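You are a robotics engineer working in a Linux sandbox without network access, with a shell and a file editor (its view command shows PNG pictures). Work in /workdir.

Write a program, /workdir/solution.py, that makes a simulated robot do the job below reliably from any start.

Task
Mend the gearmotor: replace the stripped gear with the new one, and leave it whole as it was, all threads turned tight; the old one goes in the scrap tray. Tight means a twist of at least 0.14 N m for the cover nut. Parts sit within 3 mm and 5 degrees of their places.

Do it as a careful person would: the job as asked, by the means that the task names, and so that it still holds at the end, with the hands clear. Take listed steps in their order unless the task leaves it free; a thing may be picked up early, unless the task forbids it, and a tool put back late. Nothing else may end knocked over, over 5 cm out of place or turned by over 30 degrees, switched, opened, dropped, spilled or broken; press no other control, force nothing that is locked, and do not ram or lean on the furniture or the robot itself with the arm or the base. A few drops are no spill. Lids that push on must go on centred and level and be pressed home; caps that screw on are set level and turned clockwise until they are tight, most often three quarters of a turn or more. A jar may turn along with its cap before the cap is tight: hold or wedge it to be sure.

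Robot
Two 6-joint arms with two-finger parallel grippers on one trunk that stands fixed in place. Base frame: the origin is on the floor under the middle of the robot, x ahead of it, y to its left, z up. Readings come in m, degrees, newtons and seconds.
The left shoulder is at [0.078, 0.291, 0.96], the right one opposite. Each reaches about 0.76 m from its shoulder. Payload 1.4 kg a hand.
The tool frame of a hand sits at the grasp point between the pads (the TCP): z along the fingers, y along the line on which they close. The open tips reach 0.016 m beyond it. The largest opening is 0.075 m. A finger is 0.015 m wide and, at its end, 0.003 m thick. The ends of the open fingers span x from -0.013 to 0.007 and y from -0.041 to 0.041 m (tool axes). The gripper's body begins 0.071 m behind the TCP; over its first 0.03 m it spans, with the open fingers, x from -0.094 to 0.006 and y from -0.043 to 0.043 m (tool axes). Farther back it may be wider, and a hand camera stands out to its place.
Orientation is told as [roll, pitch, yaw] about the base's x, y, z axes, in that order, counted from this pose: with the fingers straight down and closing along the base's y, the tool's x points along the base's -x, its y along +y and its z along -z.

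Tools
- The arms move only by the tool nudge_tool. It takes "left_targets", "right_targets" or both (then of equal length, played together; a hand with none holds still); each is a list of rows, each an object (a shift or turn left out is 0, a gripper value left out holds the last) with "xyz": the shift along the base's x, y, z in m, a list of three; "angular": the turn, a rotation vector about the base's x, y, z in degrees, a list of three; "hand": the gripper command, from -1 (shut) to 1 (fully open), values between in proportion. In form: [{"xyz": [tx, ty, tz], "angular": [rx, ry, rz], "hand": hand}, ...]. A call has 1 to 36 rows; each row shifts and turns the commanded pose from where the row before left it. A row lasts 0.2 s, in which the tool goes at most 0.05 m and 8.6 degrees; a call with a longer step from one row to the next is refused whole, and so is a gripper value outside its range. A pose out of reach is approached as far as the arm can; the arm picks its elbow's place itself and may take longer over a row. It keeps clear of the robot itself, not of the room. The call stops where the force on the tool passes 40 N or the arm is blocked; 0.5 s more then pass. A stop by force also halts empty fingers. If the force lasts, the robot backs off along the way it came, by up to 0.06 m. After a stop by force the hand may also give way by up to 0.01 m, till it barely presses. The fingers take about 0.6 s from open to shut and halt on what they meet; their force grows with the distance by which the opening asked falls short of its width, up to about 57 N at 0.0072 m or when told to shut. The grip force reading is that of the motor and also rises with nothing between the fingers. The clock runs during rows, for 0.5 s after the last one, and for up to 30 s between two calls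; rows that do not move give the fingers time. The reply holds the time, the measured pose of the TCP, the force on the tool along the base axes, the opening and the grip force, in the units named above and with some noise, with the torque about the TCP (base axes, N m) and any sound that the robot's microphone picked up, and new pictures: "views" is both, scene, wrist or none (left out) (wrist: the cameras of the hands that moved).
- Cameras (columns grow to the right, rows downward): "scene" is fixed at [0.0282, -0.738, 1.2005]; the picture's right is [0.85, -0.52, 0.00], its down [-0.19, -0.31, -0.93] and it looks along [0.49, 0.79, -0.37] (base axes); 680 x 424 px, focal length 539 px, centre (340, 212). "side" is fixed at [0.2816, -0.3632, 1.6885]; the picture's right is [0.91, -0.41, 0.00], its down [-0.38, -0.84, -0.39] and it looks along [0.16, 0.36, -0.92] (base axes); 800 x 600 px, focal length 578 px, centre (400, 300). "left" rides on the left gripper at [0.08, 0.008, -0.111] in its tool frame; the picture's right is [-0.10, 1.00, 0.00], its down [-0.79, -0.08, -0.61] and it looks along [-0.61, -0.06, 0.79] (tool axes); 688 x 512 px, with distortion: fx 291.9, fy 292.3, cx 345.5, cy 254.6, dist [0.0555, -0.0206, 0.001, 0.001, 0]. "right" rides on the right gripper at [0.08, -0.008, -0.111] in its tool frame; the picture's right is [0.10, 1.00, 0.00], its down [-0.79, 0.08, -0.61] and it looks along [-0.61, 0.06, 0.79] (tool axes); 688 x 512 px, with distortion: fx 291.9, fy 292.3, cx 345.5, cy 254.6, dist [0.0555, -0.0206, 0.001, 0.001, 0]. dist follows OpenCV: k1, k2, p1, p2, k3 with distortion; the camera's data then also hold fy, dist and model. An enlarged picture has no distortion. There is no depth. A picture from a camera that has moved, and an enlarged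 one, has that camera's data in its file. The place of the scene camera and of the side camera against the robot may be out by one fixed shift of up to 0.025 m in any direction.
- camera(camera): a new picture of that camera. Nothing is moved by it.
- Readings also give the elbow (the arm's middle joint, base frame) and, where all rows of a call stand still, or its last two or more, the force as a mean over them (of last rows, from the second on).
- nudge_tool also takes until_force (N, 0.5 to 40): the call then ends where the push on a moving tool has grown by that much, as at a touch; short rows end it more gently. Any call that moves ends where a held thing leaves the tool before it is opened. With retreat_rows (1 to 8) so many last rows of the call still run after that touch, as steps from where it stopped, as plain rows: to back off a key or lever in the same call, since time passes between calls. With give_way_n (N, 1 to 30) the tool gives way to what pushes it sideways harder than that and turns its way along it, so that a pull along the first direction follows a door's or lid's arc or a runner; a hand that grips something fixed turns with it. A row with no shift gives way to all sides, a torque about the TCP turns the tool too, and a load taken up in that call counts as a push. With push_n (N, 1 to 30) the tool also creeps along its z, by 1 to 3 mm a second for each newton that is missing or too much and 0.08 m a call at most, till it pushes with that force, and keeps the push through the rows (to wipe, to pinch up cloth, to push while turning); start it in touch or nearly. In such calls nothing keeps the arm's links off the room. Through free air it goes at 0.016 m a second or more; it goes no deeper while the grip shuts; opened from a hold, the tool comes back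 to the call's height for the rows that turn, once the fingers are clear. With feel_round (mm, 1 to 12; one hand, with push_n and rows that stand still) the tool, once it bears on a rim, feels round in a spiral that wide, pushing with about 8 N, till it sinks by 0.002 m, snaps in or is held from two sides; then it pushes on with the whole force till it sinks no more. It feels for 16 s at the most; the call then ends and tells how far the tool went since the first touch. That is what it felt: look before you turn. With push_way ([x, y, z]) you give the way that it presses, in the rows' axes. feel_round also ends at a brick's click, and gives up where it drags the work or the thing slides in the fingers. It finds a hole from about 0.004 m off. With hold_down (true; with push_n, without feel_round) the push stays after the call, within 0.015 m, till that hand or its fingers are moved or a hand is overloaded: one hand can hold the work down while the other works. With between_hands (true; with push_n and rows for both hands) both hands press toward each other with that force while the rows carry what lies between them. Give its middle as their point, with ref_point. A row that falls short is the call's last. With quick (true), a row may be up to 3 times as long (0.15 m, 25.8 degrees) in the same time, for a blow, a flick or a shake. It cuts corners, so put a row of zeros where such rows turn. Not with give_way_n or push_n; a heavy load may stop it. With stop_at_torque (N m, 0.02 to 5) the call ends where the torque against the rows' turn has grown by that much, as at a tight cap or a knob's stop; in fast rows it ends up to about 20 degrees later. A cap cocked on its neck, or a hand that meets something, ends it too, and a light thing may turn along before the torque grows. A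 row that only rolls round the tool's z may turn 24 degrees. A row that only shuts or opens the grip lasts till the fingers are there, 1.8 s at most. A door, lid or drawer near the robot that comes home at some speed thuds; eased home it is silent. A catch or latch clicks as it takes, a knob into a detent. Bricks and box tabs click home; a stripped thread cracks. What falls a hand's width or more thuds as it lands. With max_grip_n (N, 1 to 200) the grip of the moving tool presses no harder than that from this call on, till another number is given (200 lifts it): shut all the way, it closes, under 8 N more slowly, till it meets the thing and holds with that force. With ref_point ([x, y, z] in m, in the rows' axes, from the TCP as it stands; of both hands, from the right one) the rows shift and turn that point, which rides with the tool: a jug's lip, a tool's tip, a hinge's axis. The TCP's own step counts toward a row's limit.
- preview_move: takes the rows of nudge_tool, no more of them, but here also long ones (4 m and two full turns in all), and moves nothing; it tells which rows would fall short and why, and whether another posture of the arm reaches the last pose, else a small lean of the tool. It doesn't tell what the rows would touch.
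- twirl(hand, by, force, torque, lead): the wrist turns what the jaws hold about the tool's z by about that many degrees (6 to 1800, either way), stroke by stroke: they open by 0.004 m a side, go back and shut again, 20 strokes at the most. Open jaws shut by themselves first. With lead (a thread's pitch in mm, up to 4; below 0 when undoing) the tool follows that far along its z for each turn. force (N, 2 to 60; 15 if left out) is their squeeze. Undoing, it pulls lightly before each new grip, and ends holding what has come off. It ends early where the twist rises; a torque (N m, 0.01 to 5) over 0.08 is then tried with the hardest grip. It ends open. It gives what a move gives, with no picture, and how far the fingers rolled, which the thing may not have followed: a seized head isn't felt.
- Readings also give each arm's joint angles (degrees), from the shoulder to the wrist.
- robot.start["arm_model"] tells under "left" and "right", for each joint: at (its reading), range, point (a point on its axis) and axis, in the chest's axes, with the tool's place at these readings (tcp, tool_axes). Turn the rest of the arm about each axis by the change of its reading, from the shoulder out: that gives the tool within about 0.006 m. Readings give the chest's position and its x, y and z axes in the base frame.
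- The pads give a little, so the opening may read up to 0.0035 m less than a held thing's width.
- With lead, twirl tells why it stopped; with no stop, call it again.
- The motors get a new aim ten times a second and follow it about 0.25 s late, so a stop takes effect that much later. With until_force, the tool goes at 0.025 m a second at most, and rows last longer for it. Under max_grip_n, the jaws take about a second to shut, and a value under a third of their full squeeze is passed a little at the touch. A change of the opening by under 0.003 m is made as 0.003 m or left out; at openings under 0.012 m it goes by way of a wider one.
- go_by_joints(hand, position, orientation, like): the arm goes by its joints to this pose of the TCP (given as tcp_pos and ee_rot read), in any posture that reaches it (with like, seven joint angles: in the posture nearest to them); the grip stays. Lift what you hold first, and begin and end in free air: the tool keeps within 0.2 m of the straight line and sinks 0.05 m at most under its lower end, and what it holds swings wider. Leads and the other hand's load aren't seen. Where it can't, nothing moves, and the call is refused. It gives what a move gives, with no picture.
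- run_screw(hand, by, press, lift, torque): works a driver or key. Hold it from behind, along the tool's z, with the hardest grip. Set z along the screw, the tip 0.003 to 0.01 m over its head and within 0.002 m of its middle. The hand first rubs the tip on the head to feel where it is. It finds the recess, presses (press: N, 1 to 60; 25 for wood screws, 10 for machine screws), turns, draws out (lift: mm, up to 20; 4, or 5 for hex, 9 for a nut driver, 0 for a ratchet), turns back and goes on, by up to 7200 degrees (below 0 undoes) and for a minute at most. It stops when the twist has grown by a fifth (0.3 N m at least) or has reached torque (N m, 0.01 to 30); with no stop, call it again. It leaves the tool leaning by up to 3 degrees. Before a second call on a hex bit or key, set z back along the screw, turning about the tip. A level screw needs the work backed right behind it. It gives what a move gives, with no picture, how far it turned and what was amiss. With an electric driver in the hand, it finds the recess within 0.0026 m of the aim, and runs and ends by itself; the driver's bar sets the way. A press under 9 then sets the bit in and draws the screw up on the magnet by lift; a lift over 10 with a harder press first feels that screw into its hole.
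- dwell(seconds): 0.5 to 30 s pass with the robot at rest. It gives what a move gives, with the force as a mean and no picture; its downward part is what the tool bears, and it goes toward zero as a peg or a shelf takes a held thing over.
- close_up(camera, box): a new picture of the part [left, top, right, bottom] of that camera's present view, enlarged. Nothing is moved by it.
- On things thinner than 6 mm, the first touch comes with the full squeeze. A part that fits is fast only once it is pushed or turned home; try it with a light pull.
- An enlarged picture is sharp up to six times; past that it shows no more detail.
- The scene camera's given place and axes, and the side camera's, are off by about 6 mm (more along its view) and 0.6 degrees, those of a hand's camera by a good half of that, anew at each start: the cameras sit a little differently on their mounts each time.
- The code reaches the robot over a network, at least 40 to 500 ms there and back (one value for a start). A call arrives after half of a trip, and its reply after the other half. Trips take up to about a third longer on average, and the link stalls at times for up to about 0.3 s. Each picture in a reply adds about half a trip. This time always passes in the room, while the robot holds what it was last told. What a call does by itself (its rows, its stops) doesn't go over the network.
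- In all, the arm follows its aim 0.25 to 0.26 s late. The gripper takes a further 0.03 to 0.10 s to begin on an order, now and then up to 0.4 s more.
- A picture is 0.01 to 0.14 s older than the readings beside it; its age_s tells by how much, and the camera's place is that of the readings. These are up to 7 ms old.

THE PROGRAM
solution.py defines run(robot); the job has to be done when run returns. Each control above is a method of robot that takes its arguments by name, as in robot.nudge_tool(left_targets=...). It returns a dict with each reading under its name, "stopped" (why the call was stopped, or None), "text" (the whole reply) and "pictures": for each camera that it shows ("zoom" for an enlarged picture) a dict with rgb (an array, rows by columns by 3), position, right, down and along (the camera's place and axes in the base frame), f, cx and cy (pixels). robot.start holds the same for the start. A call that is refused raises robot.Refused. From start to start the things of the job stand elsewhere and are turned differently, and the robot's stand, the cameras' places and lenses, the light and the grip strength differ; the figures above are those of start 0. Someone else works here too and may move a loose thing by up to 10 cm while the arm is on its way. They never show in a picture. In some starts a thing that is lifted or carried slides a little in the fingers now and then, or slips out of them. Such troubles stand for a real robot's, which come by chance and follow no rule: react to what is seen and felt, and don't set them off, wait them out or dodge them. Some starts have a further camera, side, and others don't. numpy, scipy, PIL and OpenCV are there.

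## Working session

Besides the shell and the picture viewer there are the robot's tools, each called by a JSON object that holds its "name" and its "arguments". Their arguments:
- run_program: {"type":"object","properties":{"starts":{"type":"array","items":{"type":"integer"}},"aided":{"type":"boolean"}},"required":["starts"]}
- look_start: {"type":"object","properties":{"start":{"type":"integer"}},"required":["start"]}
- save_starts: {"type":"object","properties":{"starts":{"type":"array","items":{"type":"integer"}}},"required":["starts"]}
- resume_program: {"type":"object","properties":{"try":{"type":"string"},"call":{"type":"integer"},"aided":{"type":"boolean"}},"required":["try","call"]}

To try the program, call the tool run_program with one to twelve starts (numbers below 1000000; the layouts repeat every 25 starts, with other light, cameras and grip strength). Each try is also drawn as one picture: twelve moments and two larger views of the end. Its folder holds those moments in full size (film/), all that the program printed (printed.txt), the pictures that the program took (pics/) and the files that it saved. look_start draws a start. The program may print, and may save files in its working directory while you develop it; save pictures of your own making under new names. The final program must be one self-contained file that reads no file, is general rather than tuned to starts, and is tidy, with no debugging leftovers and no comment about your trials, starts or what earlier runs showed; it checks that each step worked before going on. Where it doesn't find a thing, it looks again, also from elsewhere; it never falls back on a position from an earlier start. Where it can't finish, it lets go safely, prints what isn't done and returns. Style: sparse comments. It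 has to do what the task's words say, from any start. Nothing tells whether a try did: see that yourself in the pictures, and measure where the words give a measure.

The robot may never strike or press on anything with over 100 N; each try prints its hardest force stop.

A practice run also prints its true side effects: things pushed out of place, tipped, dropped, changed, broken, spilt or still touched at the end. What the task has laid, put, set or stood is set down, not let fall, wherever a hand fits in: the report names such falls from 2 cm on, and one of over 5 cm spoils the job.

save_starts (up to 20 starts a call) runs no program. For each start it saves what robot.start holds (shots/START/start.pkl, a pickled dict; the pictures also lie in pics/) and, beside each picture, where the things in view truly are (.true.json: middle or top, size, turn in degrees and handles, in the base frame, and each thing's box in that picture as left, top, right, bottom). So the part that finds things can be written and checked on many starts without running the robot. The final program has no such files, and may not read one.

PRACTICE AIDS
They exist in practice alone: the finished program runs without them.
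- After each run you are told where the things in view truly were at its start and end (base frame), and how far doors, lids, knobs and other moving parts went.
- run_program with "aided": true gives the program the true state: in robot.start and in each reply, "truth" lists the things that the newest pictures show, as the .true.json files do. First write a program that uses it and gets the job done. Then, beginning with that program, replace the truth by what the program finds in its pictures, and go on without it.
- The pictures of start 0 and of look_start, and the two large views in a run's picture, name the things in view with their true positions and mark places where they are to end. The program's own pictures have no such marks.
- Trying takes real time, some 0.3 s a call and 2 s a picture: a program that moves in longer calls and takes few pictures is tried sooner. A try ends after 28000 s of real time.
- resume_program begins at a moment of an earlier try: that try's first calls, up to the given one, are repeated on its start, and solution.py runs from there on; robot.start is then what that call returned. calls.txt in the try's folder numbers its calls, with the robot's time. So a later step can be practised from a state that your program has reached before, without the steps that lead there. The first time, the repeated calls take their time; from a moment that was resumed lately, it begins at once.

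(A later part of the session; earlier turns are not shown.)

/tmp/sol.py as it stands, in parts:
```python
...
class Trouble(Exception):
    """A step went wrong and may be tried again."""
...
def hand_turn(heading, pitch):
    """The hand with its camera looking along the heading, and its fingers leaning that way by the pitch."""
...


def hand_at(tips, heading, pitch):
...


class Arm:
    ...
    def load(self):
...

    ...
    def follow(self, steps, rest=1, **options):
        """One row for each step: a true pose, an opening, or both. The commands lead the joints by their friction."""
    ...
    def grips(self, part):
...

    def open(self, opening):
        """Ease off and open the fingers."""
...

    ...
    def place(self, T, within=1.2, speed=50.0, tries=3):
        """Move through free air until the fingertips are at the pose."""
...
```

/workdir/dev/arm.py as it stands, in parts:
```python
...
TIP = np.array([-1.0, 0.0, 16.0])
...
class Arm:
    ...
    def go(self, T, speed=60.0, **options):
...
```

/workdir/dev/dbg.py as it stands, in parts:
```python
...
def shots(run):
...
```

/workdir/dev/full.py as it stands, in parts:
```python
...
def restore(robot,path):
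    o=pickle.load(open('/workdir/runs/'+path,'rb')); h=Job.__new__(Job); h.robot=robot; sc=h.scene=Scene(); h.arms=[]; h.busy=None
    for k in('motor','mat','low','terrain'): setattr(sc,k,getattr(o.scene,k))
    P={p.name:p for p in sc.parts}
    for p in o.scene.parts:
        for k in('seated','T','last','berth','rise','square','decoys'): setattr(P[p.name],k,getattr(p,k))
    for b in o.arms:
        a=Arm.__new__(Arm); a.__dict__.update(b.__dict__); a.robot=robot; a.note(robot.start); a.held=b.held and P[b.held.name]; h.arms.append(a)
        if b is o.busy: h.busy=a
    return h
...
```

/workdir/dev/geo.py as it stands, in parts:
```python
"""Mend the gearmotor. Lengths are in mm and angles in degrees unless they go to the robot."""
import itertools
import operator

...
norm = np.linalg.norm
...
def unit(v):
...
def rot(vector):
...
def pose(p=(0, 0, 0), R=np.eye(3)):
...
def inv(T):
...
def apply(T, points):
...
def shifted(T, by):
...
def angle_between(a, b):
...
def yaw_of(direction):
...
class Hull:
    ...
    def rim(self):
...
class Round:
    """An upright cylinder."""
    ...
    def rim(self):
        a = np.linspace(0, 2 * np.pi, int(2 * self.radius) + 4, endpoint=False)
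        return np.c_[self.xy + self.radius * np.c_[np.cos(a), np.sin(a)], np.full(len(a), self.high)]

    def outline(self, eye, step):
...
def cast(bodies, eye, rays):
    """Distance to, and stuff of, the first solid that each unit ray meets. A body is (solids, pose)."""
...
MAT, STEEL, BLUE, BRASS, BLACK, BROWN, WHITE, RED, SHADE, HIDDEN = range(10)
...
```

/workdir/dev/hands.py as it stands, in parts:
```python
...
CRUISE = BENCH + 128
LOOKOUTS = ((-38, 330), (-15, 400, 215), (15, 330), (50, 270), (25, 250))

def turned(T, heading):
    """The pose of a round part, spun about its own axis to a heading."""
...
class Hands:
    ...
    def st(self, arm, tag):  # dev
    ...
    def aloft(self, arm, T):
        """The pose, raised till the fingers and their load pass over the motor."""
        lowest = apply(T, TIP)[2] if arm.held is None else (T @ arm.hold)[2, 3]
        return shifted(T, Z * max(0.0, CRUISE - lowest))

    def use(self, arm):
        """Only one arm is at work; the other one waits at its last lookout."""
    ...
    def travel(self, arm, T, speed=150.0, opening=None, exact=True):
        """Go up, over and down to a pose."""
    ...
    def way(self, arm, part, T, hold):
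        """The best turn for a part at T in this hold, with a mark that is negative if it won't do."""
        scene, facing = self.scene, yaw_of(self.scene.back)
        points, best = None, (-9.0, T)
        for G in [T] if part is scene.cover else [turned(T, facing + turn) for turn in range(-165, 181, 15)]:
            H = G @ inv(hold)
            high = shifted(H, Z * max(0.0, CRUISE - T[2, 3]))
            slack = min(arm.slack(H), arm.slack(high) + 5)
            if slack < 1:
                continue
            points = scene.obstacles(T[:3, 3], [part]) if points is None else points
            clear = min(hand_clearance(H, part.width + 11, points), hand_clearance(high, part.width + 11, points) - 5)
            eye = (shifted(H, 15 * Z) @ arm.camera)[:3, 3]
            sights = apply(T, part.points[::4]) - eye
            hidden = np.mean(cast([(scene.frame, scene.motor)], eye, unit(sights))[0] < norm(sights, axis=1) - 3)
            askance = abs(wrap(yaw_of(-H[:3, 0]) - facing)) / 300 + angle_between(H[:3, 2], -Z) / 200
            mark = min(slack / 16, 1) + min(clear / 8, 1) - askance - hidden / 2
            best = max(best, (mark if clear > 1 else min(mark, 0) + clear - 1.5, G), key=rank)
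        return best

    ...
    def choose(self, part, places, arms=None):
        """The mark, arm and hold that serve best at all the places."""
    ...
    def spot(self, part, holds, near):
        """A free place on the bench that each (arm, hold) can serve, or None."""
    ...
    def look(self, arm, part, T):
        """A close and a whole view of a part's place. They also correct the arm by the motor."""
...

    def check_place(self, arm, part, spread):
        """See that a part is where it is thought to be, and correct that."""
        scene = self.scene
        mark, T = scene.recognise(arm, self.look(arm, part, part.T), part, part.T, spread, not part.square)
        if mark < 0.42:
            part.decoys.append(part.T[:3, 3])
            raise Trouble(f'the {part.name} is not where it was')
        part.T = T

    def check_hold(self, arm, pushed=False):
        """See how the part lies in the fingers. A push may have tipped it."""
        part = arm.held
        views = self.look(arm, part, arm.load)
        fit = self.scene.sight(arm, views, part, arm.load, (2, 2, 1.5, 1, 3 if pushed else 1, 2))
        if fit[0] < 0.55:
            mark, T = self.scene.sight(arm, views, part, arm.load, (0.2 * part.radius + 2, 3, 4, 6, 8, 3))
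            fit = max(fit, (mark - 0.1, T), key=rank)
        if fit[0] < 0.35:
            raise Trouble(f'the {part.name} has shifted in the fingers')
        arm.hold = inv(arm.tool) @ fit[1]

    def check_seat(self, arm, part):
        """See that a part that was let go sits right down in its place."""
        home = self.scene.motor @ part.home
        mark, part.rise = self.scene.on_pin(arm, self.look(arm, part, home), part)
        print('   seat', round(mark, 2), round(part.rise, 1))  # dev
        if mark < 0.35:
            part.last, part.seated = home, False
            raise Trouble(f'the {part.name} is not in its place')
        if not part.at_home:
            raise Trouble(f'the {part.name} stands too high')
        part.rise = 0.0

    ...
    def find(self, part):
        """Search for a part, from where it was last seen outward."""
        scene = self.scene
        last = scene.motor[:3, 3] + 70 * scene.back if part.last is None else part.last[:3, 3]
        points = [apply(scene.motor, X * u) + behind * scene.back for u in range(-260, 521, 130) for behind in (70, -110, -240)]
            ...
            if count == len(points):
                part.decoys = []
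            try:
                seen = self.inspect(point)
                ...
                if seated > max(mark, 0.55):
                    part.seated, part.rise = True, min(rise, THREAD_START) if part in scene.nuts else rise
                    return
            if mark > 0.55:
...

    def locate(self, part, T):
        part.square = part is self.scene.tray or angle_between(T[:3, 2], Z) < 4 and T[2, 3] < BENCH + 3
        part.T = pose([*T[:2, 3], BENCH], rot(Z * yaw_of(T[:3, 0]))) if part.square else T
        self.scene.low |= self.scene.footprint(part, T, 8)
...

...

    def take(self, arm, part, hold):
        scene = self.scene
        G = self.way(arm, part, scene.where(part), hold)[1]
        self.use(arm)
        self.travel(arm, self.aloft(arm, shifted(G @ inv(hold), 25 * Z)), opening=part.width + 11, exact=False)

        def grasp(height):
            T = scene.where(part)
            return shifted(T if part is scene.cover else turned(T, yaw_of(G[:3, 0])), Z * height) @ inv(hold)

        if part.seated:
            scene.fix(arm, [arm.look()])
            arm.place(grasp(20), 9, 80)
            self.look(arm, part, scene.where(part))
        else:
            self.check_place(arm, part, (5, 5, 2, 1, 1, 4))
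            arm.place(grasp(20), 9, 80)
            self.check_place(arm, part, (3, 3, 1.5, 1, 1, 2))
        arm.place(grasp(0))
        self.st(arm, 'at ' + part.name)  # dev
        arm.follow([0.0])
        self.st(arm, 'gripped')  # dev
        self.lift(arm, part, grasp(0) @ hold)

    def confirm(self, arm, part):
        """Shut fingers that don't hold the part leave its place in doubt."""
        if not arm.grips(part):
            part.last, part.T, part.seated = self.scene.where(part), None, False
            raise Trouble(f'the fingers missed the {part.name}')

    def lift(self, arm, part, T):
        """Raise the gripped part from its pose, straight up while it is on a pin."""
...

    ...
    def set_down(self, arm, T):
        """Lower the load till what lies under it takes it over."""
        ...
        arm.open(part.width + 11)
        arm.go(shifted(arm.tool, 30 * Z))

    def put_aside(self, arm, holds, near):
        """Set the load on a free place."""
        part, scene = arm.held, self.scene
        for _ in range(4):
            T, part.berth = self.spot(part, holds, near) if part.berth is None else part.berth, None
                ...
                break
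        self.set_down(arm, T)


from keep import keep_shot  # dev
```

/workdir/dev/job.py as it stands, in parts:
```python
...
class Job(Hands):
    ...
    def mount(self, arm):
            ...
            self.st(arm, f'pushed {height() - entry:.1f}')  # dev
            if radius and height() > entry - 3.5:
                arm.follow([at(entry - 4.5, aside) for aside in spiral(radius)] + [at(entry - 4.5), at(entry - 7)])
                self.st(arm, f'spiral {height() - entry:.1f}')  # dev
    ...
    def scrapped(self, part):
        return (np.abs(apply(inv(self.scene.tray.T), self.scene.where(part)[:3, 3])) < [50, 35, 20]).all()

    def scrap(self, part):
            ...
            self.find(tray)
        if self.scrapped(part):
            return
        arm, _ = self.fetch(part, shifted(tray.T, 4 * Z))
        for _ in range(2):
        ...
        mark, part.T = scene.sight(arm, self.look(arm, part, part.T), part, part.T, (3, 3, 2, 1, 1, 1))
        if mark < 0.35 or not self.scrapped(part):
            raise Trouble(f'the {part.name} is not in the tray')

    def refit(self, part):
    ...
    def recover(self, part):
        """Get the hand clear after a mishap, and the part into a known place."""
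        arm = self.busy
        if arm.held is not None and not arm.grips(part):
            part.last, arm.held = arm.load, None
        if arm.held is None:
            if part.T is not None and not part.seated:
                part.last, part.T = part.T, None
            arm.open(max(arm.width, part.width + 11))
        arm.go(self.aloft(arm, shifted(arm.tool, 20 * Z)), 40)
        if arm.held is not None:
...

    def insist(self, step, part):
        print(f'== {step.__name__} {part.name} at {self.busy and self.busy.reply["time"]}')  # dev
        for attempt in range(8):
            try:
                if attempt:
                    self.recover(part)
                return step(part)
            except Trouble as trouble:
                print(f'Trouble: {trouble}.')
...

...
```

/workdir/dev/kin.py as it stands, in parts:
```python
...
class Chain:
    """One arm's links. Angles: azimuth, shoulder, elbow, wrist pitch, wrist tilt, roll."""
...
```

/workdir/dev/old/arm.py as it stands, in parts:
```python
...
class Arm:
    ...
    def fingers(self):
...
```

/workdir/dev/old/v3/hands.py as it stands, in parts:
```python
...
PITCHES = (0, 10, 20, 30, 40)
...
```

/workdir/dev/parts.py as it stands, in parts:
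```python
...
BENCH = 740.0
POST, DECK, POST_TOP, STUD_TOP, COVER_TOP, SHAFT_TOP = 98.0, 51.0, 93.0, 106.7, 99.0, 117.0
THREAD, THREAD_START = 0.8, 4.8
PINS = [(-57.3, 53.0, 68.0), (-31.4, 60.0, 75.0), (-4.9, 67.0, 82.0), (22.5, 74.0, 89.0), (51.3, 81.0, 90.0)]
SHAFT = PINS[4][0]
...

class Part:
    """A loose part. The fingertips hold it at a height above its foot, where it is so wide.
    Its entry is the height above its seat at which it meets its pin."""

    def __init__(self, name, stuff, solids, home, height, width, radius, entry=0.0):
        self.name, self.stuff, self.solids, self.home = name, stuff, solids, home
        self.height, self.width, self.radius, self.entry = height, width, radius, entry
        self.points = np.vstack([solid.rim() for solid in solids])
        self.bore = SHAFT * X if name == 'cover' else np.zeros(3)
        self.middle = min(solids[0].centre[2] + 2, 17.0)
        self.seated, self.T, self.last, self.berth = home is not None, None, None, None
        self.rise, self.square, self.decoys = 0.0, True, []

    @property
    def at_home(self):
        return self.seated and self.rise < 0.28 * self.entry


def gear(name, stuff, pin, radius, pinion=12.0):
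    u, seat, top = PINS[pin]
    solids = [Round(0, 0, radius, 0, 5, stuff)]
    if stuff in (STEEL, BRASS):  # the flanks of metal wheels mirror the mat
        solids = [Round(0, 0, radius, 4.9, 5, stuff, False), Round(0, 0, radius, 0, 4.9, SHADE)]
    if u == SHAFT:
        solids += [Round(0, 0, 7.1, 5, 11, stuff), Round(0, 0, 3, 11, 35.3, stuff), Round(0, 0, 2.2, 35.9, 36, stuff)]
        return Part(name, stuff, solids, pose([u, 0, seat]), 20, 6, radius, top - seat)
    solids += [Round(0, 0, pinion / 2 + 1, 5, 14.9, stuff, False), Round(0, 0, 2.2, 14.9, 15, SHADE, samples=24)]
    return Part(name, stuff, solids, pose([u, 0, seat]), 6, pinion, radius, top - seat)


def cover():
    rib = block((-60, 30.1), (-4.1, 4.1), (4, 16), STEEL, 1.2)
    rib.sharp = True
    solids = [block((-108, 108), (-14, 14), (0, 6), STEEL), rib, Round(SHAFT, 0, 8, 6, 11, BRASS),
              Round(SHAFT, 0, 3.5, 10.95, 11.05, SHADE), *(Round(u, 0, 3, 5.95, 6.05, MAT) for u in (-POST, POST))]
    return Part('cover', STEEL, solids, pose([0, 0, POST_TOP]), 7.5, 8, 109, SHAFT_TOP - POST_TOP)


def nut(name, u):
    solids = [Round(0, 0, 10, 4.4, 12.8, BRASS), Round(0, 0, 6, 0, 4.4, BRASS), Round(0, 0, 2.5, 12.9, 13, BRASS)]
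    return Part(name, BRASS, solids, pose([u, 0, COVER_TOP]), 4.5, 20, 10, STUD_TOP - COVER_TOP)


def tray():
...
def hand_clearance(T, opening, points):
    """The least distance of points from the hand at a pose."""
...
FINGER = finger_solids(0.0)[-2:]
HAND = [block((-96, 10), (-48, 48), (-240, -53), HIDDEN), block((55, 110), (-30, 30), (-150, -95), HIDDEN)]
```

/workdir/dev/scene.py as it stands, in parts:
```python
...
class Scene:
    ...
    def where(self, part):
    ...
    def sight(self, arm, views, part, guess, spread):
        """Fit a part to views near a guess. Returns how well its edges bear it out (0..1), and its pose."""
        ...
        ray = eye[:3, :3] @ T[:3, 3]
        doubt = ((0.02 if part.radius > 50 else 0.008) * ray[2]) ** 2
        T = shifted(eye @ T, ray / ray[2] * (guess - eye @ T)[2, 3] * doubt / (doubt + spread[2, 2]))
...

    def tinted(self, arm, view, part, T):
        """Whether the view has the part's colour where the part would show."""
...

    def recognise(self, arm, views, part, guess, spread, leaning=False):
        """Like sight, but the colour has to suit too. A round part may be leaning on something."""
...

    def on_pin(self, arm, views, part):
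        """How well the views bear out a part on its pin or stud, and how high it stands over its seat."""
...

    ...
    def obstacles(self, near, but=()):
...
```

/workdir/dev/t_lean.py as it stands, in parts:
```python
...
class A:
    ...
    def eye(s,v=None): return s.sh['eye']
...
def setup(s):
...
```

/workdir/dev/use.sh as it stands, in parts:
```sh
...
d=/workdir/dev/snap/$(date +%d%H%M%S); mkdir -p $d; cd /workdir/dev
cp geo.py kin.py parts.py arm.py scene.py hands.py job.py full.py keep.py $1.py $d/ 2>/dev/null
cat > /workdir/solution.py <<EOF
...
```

```bash
cd /workdir/dev; python - <<'E'
def sub(f,a,b,n=1):
    s=open(f).read(); assert s.count(a)>=1,(f,a); assert n is None or s.count(a)==n,(f,a,s.count(a)); open(f,'w').write(s.replace(a,b))
def span(f,a,b,new):
    s=open(f).read(); i=s.index(a); j=s.index(b,i); open(f,'w').write(s[:i]+new+s[j:])
sub('geo.py','''        return np.c_[self.xy + self.radius * np.c_[np.cos(a), np.sin(a)], np.full(len(a), self.high)]
''','''        ring = self.xy + self.radius * np.c_[np.cos(a), np.sin(a)]
        return np.vstack([np.c_[ring, np.full(len(a), z)] for z in (self.high, self.low)[:1 + (self.high > self.low + 1)]])
''')
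span('parts.py','class Part:','def cover():','''class Part:
    """A loose part. The fingertips hold it at a height above its foot, where its neck is so wide.
    Its entry is the height above its seat at which it meets its pin. A round part that was dropped
    may lie at one of its resting tilts, and is then held across its girth."""

    def __init__(self, name, stuff, solids, home, height, neck, radius, entry=0.0, girth=0.0, rests=()):
        self.name, self.stuff, self.solids, self.home = name, stuff, solids, home
        self.height, self.neck, self.radius, self.entry, self.girth, self.rests = height, neck, radius, entry, girth, rests
        self.points, self.core = np.vstack([solid.rim() for solid in solids]), solids[0].centre
        self.bore = SHAFT * X if name == 'cover' else np.zeros(3)
        self.middle = min(self.core[2] + 2, 17.0)
        self.seated, self.T, self.last, self.berth = home is not None, None, None, None
        self.rise, self.square, self.dropped, self.fallen, self.decoys = 0.0, True, False, False, []

    @property
    def width(self):
        return self.girth if self.fallen else self.neck

    @property
    def at_home(self):
        return self.seated and self.rise < 0.28 * self.entry

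    def lyings(self, point):
        """The poses other than upright in which it might lie on a point."""
        for tilt in (17, *self.rests * self.dropped) if self.rests else ():
            for azimuth in range(0, 360, {17: 60, 180: 360}.get(tilt, 30)):
                T = pose(point, rot(rot(Z * azimuth) @ X * tilt)) @ pose(-self.core)
                yield shifted(T, Z * (point[2] - apply(T, self.points)[:, 2].min()))


def gear(name, stuff, pin, radius, pinion=12.0):
    u, seat, top = PINS[pin]
    metal = stuff in (STEEL, BRASS)
    solids, bore = [Round(0, 0, radius, 0, 5, SHADE if metal else stuff)], stuff if metal else SHADE
    if metal:  # only their faces have their own colour, the flanks mirror the mat
        solids += [Round(0, 0, radius, 4.9, 5.05, stuff, False), Round(0, 0, radius - 0.1, -0.05, 0, stuff, False)]
    solids += [Round(0, 0, 2.2, -0.1, 0, bore, samples=24)]
    if u == SHAFT:
        solids += [Round(0, 0, 7.1, 5, 11, stuff), Round(0, 0, 3, 11, 35.3, stuff), Round(0, 0, 2.2, 35.9, 36, stuff)]
        return Part(name, stuff, solids, pose([u, 0, seat]), 20, 6, radius, top - seat, 2 * radius - 2, (122,))
    solids += [Round(0, 0, pinion / 2 + 1, 5, 14.9, stuff, False), Round(0, 0, 2.2, 14.9, 15, bore, samples=24)]
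    return Part(name, stuff, solids, pose([u, 0, seat]), 6, pinion, radius, top - seat, 2 * radius - 2, (142, 180))


''')
sub('parts.py','''    solids = [Round(0, 0, radius, 0, 5, SHADE if metal else stuff)], stuff''' if 0 else '''    solids, bore = [Round(0, 0, radius, 0, 5, SHADE if metal else stuff)], stuff if metal else SHADE
''','''    solids, bore = [Round(0, 0, radius, 0, 4.9, SHADE) if metal else Round(0, 0, radius, 0, 5, stuff)], stuff if metal else SHADE
''')
sub('parts.py','4.9, 5.05, stuff, False)','4.9, 5, stuff, False)')
sub('parts.py','''    solids = [Round(0, 0, 10, 4.4, 12.8, BRASS), Round(0, 0, 6, 0, 4.4, BRASS), Round(0, 0, 2.5, 12.9, 13, BRASS)]
    return Part(name, BRASS, solids, pose([u, 0, COVER_TOP]), 4.5, 20, 10, STUD_TOP - COVER_TOP)
''','''    solids = [Round(0, 0, *sizes, BRASS) for sizes in ((10, 4.4, 12.8), (6, 0, 4.4), (2.5, 12.9, 13), (3.4, -0.1, 0))]
    return Part(name, BRASS, solids, pose([u, 0, COVER_TOP]), 4.5, 20, 10, STUD_TOP - COVER_TOP, 20, (48, 90, 180))
''')
sub('parts.py','''(-150, -95), HIDDEN)]
''','''(-150, -95), HIDDEN)]
HAND_POINTS = np.vstack([solid.points for solid in FINGER + HAND])
''')
span('scene.py','    def recognise(self','    def on_pin(self','''    def recognise(self, arm, views, part, guess, spread, unsure):
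        """Like sight, but the colour has to suit too. If unsure, try the other ways in which the part might lie."""
        mark, T = self.sight(arm, views, part, guess, spread)
        if unsure and (part.dropped or 0.2 < mark < 0.8):
            foot = np.r_[apply(T if mark > 0.2 else guess, part.core)[:2], max(BENCH, apply(guess, part.points)[:, 2].min())]
            for lying in part.lyings(foot):
                other, G = self.sight(arm, views, part, lying, (3, 3, 3, 9, 9, 0))
                mark, T = max((mark, T), (other - 0.06, G), key=rank)
        return mark * self.tinted(arm, views[0], part, T), T

    def hidden(self, part, T, eye):
        """The share of a part that the motor's frame hides from a camera."""
        sights = apply(T, part.points[::5]) - eye[:3, 3]
        return np.mean(cast([(self.frame, self.motor)], eye[:3, 3], unit(sights))[0] < norm(sights, axis=1) - 3)

''')
sub('scene.py','(0.02 if part.radius > 50 else 0.008)','(0.02 if part.radius > 50 else 0.012)')
sub('hands.py','''            eye = (shifted(H, 15 * Z) @ arm.camera)[:3, 3]
            sights = apply(T, part.points[::4]) - eye
            hidden = np.mean(cast([(scene.frame, scene.motor)], eye, unit(sights))[0] < norm(sights, axis=1) - 3)
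''','''            hidden = scene.hidden(part, T, shifted(H, 15 * Z) @ arm.camera)
''')
sub('hands.py','''        for G in [T] if part is scene.cover else [turned(T, facing + turn) for turn in range(-165, 181, 15)]:
''','''        headings = facing + np.arange(-165, 181, 15)
        if part.fallen:  # across the arm, where the wrist can lean far to either side
            headings = yaw_of(T[:3, 3] - arm.chain.base) + np.array([-100, -85, -70, 70, 85, 100])
        for G in [T] if part is scene.cover else [turned(T, heading) for heading in headings]:
''')
sub('hands.py','''        lowest = apply(T, TIP)[2] if arm.held is None else (T @ arm.hold)[2, 3]
        return shifted(T, Z * max(0.0, CRUISE - lowest))''','''        lowest = apply(T, TIP)[2] if arm.held is None else apply(T @ arm.hold, arm.held.points)[:, 2].min()
        return shifted(T, Z * max(0.0, CRUISE - lowest))''')
span('hands.py','    def check_place(self','    def check_seat(self','''    def check_place(self, arm, part, spread):
        """See that a loose part is where it is thought to be, and correct that."""
        scene = self.scene
        views = self.look(arm, part, scene.where(part))
        if part.seated or scene.hidden(part, part.T, arm.eye()) > 0.6:
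            return
        mark, T = scene.recognise(arm, views, part, part.T, spread, part.dropped or not part.square)
        if mark < 0.42:
            part.decoys.append(part.T[:3, 3])
            part.last, part.T = part.T, None
            raise Trouble(f'the {part.name} is not where it was')
        if angle_between(T[:3, 2], part.T[:3, 2]) > 22:
            self.locate(part, T)
            raise Trouble(f'the {part.name} lies otherwise than it seemed')
        part.T = T

    def check_hold(self, arm, pushed=False):
        """See how the part lies in the fingers. A push may have tipped it, but only a clear view can tell."""
        part = arm.held
        views = self.look(arm, part, arm.load)
        for spread, need in (((2, 2, 1.5, 1, 3 if pushed else 1, 2), 0.7), ((2, 2, 1.5, 0.3, 0.3, 2), 0.35),
                             ((0.2 * part.radius + 2, 3, 4, 6, 8, 3), 0.5)):
            mark, T = self.scene.sight(arm, views, part, arm.load, spread)
            if mark > need:
                arm.hold = inv(arm.tool) @ T
                return
        raise Trouble(f'the {part.name} has shifted in the fingers')

''')
sub('hands.py','''            part.last, part.seated = home, False
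''','''            part.last, part.seated, part.dropped = home, False, True
''')
sub('hands.py','''                part.decoys = []
            try:''','''                part.decoys, part.dropped = [], True
            try:''')
sub('hands.py','''                    part.seated, part.rise = True, min(rise, THREAD_START) if part in scene.nuts else rise
''','''                    part.seated, part.square, part.fallen = True, True, False
                    part.rise = min(rise, THREAD_START) if part in scene.nuts else rise
''')
sub('hands.py','''        part.square = part is self.scene.tray or angle_between(T[:3, 2], Z) < 4 and T[2, 3] < BENCH + 3
''','''        tilt = angle_between(T[:3, 2], Z)
        part.square, part.fallen = part is self.scene.tray or tilt < 4 and T[2, 3] < BENCH + 3, tilt > 35
''')
span('hands.py','    def take(self','    def lift(self','''    def take(self, arm, part, hold):
        scene = self.scene
        heading = yaw_of(self.way(arm, part, scene.where(part), hold)[1][:3, 0])
        self.seize(arm, part, hold, lambda T: (T if part is scene.cover else turned(T, heading)) @ inv(hold))

    def seize(self, arm, part, hold, grasp):
        """Close in on a part and lift it. The grasp gives the hand's pose for the part's, which each look corrects."""
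        def over(height):
            return shifted(grasp(self.scene.where(part)), Z * height)

        self.use(arm)
        self.travel(arm, self.aloft(arm, over(25)), opening=part.width + 11, exact=False)
        self.check_place(arm, part, (5, 5, 2, 1, 1, 4))
        arm.place(over(20), 9, 80)
        self.check_place(arm, part, (3, 3, 1.5, 1, 1, 2))
        arm.place(over(0))
        self.st(arm, 'at ' + part.name)  # dev
        arm.follow([0.0])
        self.st(arm, 'gripped')  # dev
        self.lift(arm, part, over(0) @ hold)

    def confirm(self, arm, part):
        """Shut fingers that don't hold the part leave its place in doubt."""
        if not arm.grips(part):
            part.last, part.T, part.seated, part.dropped = self.scene.where(part), None, False, True
            raise Trouble(f'the fingers missed the {part.name}')

''')
sub('hands.py','''        arm.go(shifted(arm.tool, 30 * Z))

''','''        arm.go(shifted(arm.tool, 30 * Z))
        if part.fallen:
            part.last, part.T = part.T, None
        part.dropped = part.fallen

''')
sub('hands.py','''        self.set_down(arm, T)

''','''        self.set_down(arm, T)

    # Standing a fallen part up

    def astride(self, part, heading, pitch, T):
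        """The hand's pose across the girth of a part at T, as deep as the bench allows."""
        H = pose(apply(T, part.core), hand_turn(heading, pitch)) @ pose(5 * Z - TIP)
        return shifted(H, Z * max(0.0, BENCH + 2 - apply(H, HAND_POINTS)[:, 2].min()))

    def turn_over(self, part):
        """Take a fallen part with the hand leaning one way, and set it down leaning the other way."""
        T, options = part.T, []
        points, level = self.scene.obstacles(T[:3, 3], [part]), angle_between(T[:3, 2], -Z) < 15
        for arm, turn, pitch in itertools.product(self.ready, range(0, 360, 20 if level else 180), PITCHES):
            heading = yaw_of(T[:3, 2]) + turn
            H = self.astride(part, heading, pitch, T)
            slack = min(arm.slack(H), arm.slack(self.aloft(arm, H)) + 5, 15)
            if slack > 2 and hand_clearance(H, part.width + 11, points) > 2:
                for then in PITCHES:
                    end = hand_at(0, 0, then)
                    G = end @ inv(H) @ T
                    lowest = np.vstack([apply(G, part.points), apply(end, HAND_POINTS)])[:, 2].min()
                    hold = inv(end) @ pose([*apply(G, part.core)[:2], lowest])
                    cost = self.flip_cost(angle_between(G[:3, 2], Z)) + (abs(pitch) + abs(then)) / 20 - slack / 3
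                    options.append((cost, arm, then, hold, functools.partial(self.astride, part, heading, pitch)))
        tried = set()
        for _, arm, then, hold, grasp in sorted(options, key=rank):
            if (arm, then) not in tried:
                tried.add((arm, then))
                part.berth = self.spot(part, [(arm, hold)], T[:3, 3])
                if part.berth is not None:
                    print('   turn over', arm.side, 'tilt', round(angle_between(T[:3, 2], Z)), 'heading, pitch', np.round(grasp.args[1:]), 'then', then, 'cost', round(_), apply(inv(self.scene.motor), part.berth[:3, 3]))  # dev
                    self.seize(arm, part, hold, grasp)
                    return self.put_aside(arm, [(arm, hold)], T[:3, 3])
        raise Trouble(f'the fallen {part.name} can\\'t be reached')

    def flip_cost(self, tilt):  # dev
        return tilt  # dev

''')
sub('hands.py','''LOOKOUTS =''','''PITCHES = (-35, -25, -12, 0, 15, 30, 45)
LOOKOUTS =''')
sub('geo.py','import itertools\n','import functools\nimport itertools\n')
sub('job.py','entry - 3.5','entry - 4.5',2)
sub('job.py','''        return (np.abs(apply(inv(self.scene.tray.T), self.scene.where(part)[:3, 3])) < [50, 35, 20]).all()
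''','''        tray, T = self.scene.tray.T, self.scene.where(part)
        return part is self.scene.old and tray is not None and (np.abs((inv(tray) @ T)[:3, 3]) < [55, 40, 30]).all()
''')
sub('job.py','''        if self.scrapped(part):
            return
''','''        if self.scrapped(part) and (part.fallen or self.choose(part, [part.T])[0] <= 0):
            return
''')
sub('job.py','''        if mark < 0.35 or not self.scrapped(part):
''','''        if mark < 0.35 or not self.scrapped(part):
            part.last, part.T, part.dropped = part.T, None, True
''')
span('job.py','''        if arm.held is not None and not arm.grips(part):''','''        arm.go(self.aloft''','''        if arm.held is not None and not arm.grips(part):
            part.last, part.dropped, arm.held = arm.load, True, None
        if arm.held is None:
            arm.open(max(arm.width, part.width + 11))
''')
sub('job.py','''        for attempt in range(8):
            try:
                if attempt:
                    self.recover(part)
                return step(part)
''','''        for attempt in range(12):
            try:
                if attempt:
                    self.recover(part)
                if not part.fallen or self.scrapped(part):
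                    return step(part)
                self.turn_over(part)
''')
sub('full.py',"for k in('seated','T','last','berth','rise','square','decoys'): setattr(P[p.name],k,getattr(p,k))","for k in('seated','T','last','berth','rise','square','decoys','dropped','fallen'): setattr(P[p.name],k,getattr(p,k,False))")
E
cat > t_flip.py <<'E'
from t_lean import *
import re,sys
def study(s,name,G=None,label=''):
    sc,P,a=setup(s); p=P[name]; G=p.T if G is None else G; views=s['views'][::-1] if s['views'][0] is not s['views'][1] else s['views'][:1]
    p.dropped=True; out={}
    with contextlib.redirect_stdout(io.StringIO()):
        m,T=sc.sight(a,views,p,G,(4,4,3,5,5,5)); out['g']=(m,T)
        foot=np.r_[apply(T if m>0.2 else G,p.core)[:2],BENCH]
        for L in [pose(foot)]+list(p.lyings(foot)):
            k=round(angle_between(L[:3,2],Z)); f=sc.sight(a,views,p,L,(3,3,3,9,9,0)); out[k]=max(out.get(k,(0,T)),f,key=rank)
    print(label,name,' | '.join(f'{k}: {m:.2f} t{angle_between(T[:3,2],Z):.0f} z{apply(T,p.points)[:,2].min()-BENCH:.1f}' for k,(m,T) in out.items()))
if __name__=='__main__':
    S=shots('031_start121')
    for i in (3,4,5): study(S[i],'first nut',S[4]['parts']['first nut'][1],f'flipped {i}')
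    S=shots('030_start14')
    for i in (47,48): study(S[i],'first nut',None,f'flipped {i} '+S[i]['tag'])
    for r in ('031_start100','031_start112'):
        S=shots(r)
        for i,s in enumerate(S):
            if s['tag'].startswith('over') and not s['parts'][s['tag'][5:]][0] and 'cover' not in s['tag']: study(s,s['tag'][5:],None,f'upright {i}')
E
python t_flip.py; python - <<'E'
import pickle,sys
sys.path.insert(0,'/workdir/dev')
from kin import *
print(Chain(pickle.load(open('/workdir/shots/0/start.pkl','rb')),'left').limits)
E
```

```text
flipped 3 first nut g: 0.85 t6 z-3.5 | 0: 0.88 t3 z-0.7 | 17: 0.88 t12 z0.1 | 48: 0.73 t51 z-0.6 | 90: 0.67 t82 z0.6 | 180: 0.65 t177 z-0.6
flipped 4 first nut g: 0.78 t6 z-4.1 | 0: 0.76 t6 z-2.7 | 17: 0.74 t7 z-1.5 | 48: 0.61 t50 z-3.3 | 90: 0.50 t83 z-2.3 | 180: 0.80 t179 z0.2
flipped 5 first nut g: 0.72 t1 z-4.2 | 0: 0.73 t1 z-3.5 | 17: 0.74 t1 z-3.2 | 48: 0.66 t39 z-1.0 | 90: 0.55 t77 z-4.0 | 180: 0.83 t180 z0.7
flipped 47 over first nut first nut g: 0.77 t1 z-2.0 | 0: 0.74 t15 z-0.7 | 17: 0.83 t7 z-1.5 | 48: 0.62 t33 z0.5 | 90: 0.51 t81 z-0.9 | 180: 0.83 t179 z-0.2
flipped 48 over first nut first nut g: 0.78 t0 z-3.5 | 0: 0.82 t0 z-3.1 | 17: 0.81 t0 z-2.6 | 48: 0.71 t40 z-1.2 | 90: 0.61 t79 z-4.4 | 180: 0.83 t180 z0.8
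upright 19 stripped gear g: 0.83 t2 z6.6 | 0: 0.80 t2 z4.3 | 17: 0.85 t2 z6.8 | 142: 0.59 t160 z-4.0 | 180: 0.55 t174 z-3.1
upright 20 new gear g: 0.84 t1 z0.4 | 0: 0.84 t1 z0.4 | 17: 0.84 t1 z3.0 | 142: 0.43 t150 z-3.9 | 180: 0.37 t155 z-3.7
upright 21 new gear g: 0.85 t1 z1.9 | 0: 0.84 t1 z1.8 | 17: 0.86 t1 z2.8 | 142: 0.67 t179 z-5.9 | 180: 0.63 t179 z-6.2
upright 24 black gear g: 0.82 t4 z-2.2 | 0: 0.77 t4 z-2.3 | 17: 0.80 t4 z0.8 | 142: 0.73 t131 z-8.1 | 180: 0.67 t171 z-5.4
upright 25 black gear g: 0.88 t1 z0.2 | 0: 0.82 t2 z0.1 | 17: 0.84 t2 z1.5 | 142: 0.65 t178 z-6.8 | 180: 0.57 t177 z-6.8
upright 28 blue gear g: 0.84 t1 z-0.1 | 0: 0.83 t1 z-0.0 | 17: 0.81 t1 z2.7 | 142: 0.43 t154 z-2.5 | 180: 0.43 t156 z-4.1
upright 29 blue gear g: 0.89 t1 z-0.0 | 0: 0.89 t1 z-0.0 | 17: 0.90 t1 z1.1 | 142: 0.38 t155 z1.2 | 180: 0.35 t154 z-5.5
upright 32 gold gear g: 0.89 t1 z2.4 | 0: 0.85 t1 z2.4 | 17: 0.87 t1 z5.2 | 142: 0.79 t179 z-2.1 | 180: 0.77 t179 z-2.9
upright 33 gold gear g: 0.92 t1 z1.0 | 0: 0.91 t1 z0.5 | 17: 0.91 t1 z1.6 | 142: 0.77 t179 z-7.2 | 180: 0.76 t179 z-7.5
upright 36 output gear g: 0.81 t0 z0.9 | 0: 0.81 t0 z1.0 | 17: 0.82 t0 z3.9 | 122: 0.41 t154 z-11.9
upright 37 output gear g: 0.76 t0 z0.7 | 0: 0.75 t0 z0.5 | 17: 0.76 t0 z1.9 | 122: 0.45 t139 z-5.2
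upright 44 first nut g: 0.88 t1 z0.8 | 0: 0.85 t1 z0.8 | 17: 0.86 t1 z1.6 | 48: 0.64 t28 z6.1 | 90: 0.43 t63 z3.0 | 180: 0.52 t178 z2.6
upright 45 first nut g: 0.77 t0 z4.0 | 0: 0.79 t0 z3.7 | 17: 0.79 t0 z4.1 | 48: 0.78 t5 z5.5 | 90: 0.59 t79 z2.0 | 180: 0.30 t158 z2.2
upright 49 second nut g: 0.75 t5 z-0.6 | 0: 0.77 t0 z-1.4 | 17: 0.79 t1 z-0.5 | 48: 0.62 t37 z3.1 | 90: 0.52 t74 z-0.4 | 180: 0.49 t180 z1.2
upright 50 second nut g: 0.87 t0 z-0.2 | 0: 0.85 t0 z0.0 | 17: 0.87 t0 z0.2 | 48: 0.61 t56 z-1.2 | 90: 0.53 t70 z-4.0 | 180: 0.35 t163 z-2.6
upright 19 stripped gear g: 0.75 t1 z1.1 | 0: 0.76 t1 z0.0 | 17: 0.78 t1 z0.9 | 142: 0.58 t165 z-7.9 | 180: 0.29 t171 z-0.2
upright 20 new gear g: 0.85 t1 z-0.0 | 0: 0.85 t1 z-0.0 | 17: 0.87 t1 z2.7 | 142: 0.48 t136 z-6.3 | 180: 0.46 t157 z-3.0
upright 21 new gear g: 0.79 t1 z-0.2 | 0: 0.80 t1 z-0.2 | 17: 0.81 t1 z1.1 | 142: 0.42 t155 z-2.2 | 180: 0.48 t154 z-3.9
upright 24 black gear g: 0.82 t1 z0.4 | 0: 0.80 t1 z0.3 | 17: 0.72 t17 z-2.2 | 142: 0.71 t155 z-5.2 | 180: 0.69 t170 z-5.5
upright 25 black gear g: 0.10 t3 z0.3 | 0: 0.06 t13 z-4.9 | 17: 0.14 t18 z-1.5 | 142: 0.19 t138 z-0.2 | 180: 0.08 t173 z1.7
upright 27 black gear g: 0.78 t1 z0.3 | 0: 0.79 t1 z0.3 | 17: 0.78 t17 z-2.9 | 142: 0.75 t154 z-5.7 | 180: 0.51 t156 z-2.9
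upright 28 black gear g: 0.71 t3 z-1.5 | 0: 0.71 t3 z-1.6 | 17: 0.75 t3 z-0.1 | 142: 0.71 t170 z-6.9 | 180: 0.66 t172 z-7.1
upright 31 blue gear g: 0.72 t1 z-0.1 | 0: 0.73 t1 z-0.2 | 17: 0.77 t1 z3.1 | 142: 0.63 t172 z-3.8 | 180: 0.56 t160 z-4.3
upright 32 blue gear g: 0.74 t1 z-0.4 | 0: 0.77 t1 z-0.4 | 17: 0.76 t1 z1.4 | 142: 0.51 t156 z6.1 | 180: 0.49 t159 z-5.2
upright 35 gold gear g: 0.89 t1 z0.2 | 0: 0.88 t1 z-0.0 | 17: 0.88 t1 z2.9 | 142: 0.75 t179 z-4.1 | 180: 0.72 t179 z-5.1
upright 36 gold gear g: 0.89 t1 z0.3 | 0: 0.92 t1 z0.2 | 17: 0.91 t1 z1.5 | 142: 0.81 t179 z-7.3 | 180: 0.80 t179 z-7.7
upright 39 output gear g: 0.79 t0 z0.7 | 0: 0.80 t0 z0.8 | 17: 0.77 t0 z3.6 | 122: 0.42 t143 z-9.9
upright 40 output gear g: 0.75 t0 z0.7 | 0: 0.75 t0 z0.4 | 17: 0.75 t0 z2.0 | 122: 0.52 t125 z-0.2
upright 47 first nut g: 0.78 t1 z-0.1 | 0: 0.82 t1 z-0.1 | 17: 0.84 t17 z-1.3 | 48: 0.54 t51 z-4.9 | 90: 0.49 t76 z-0.3 | 180: 0.51 t160 z-1.3
upright 48 first nut g: 0.86 t1 z-0.3 | 0: 0.78 t5 z-0.6 | 17: 0.81 t1 z0.2 | 48: 0.80 t6 z0.1 | 90: 0.53 t85 z-0.4 | 180: 0.59 t178 z2.6
upright 51 second nut g: 0.77 t6 z0.8 | 0: 0.82 t1 z1.3 | 17: 0.82 t1 z2.2 | 48: 0.78 t6 z3.4 | 90: 0.54 t57 z2.5 | 180: 0.49 t178 z3.3
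upright 52 second nut g: 0.79 t4 z1.0 | 0: 0.80 t4 z0.6 | 17: 0.84 t1 z0.4 | 48: 0.57 t41 z1.4 | 90: 0.56 t82 z-1.2 | 180: 0.47 t179 z3.4
[[-173.  148.]
 [ -88.  118.]
 [   2.  175.]
 [ -88.   88.]
 [   2.  178.]
 [-118.  118.]]
```

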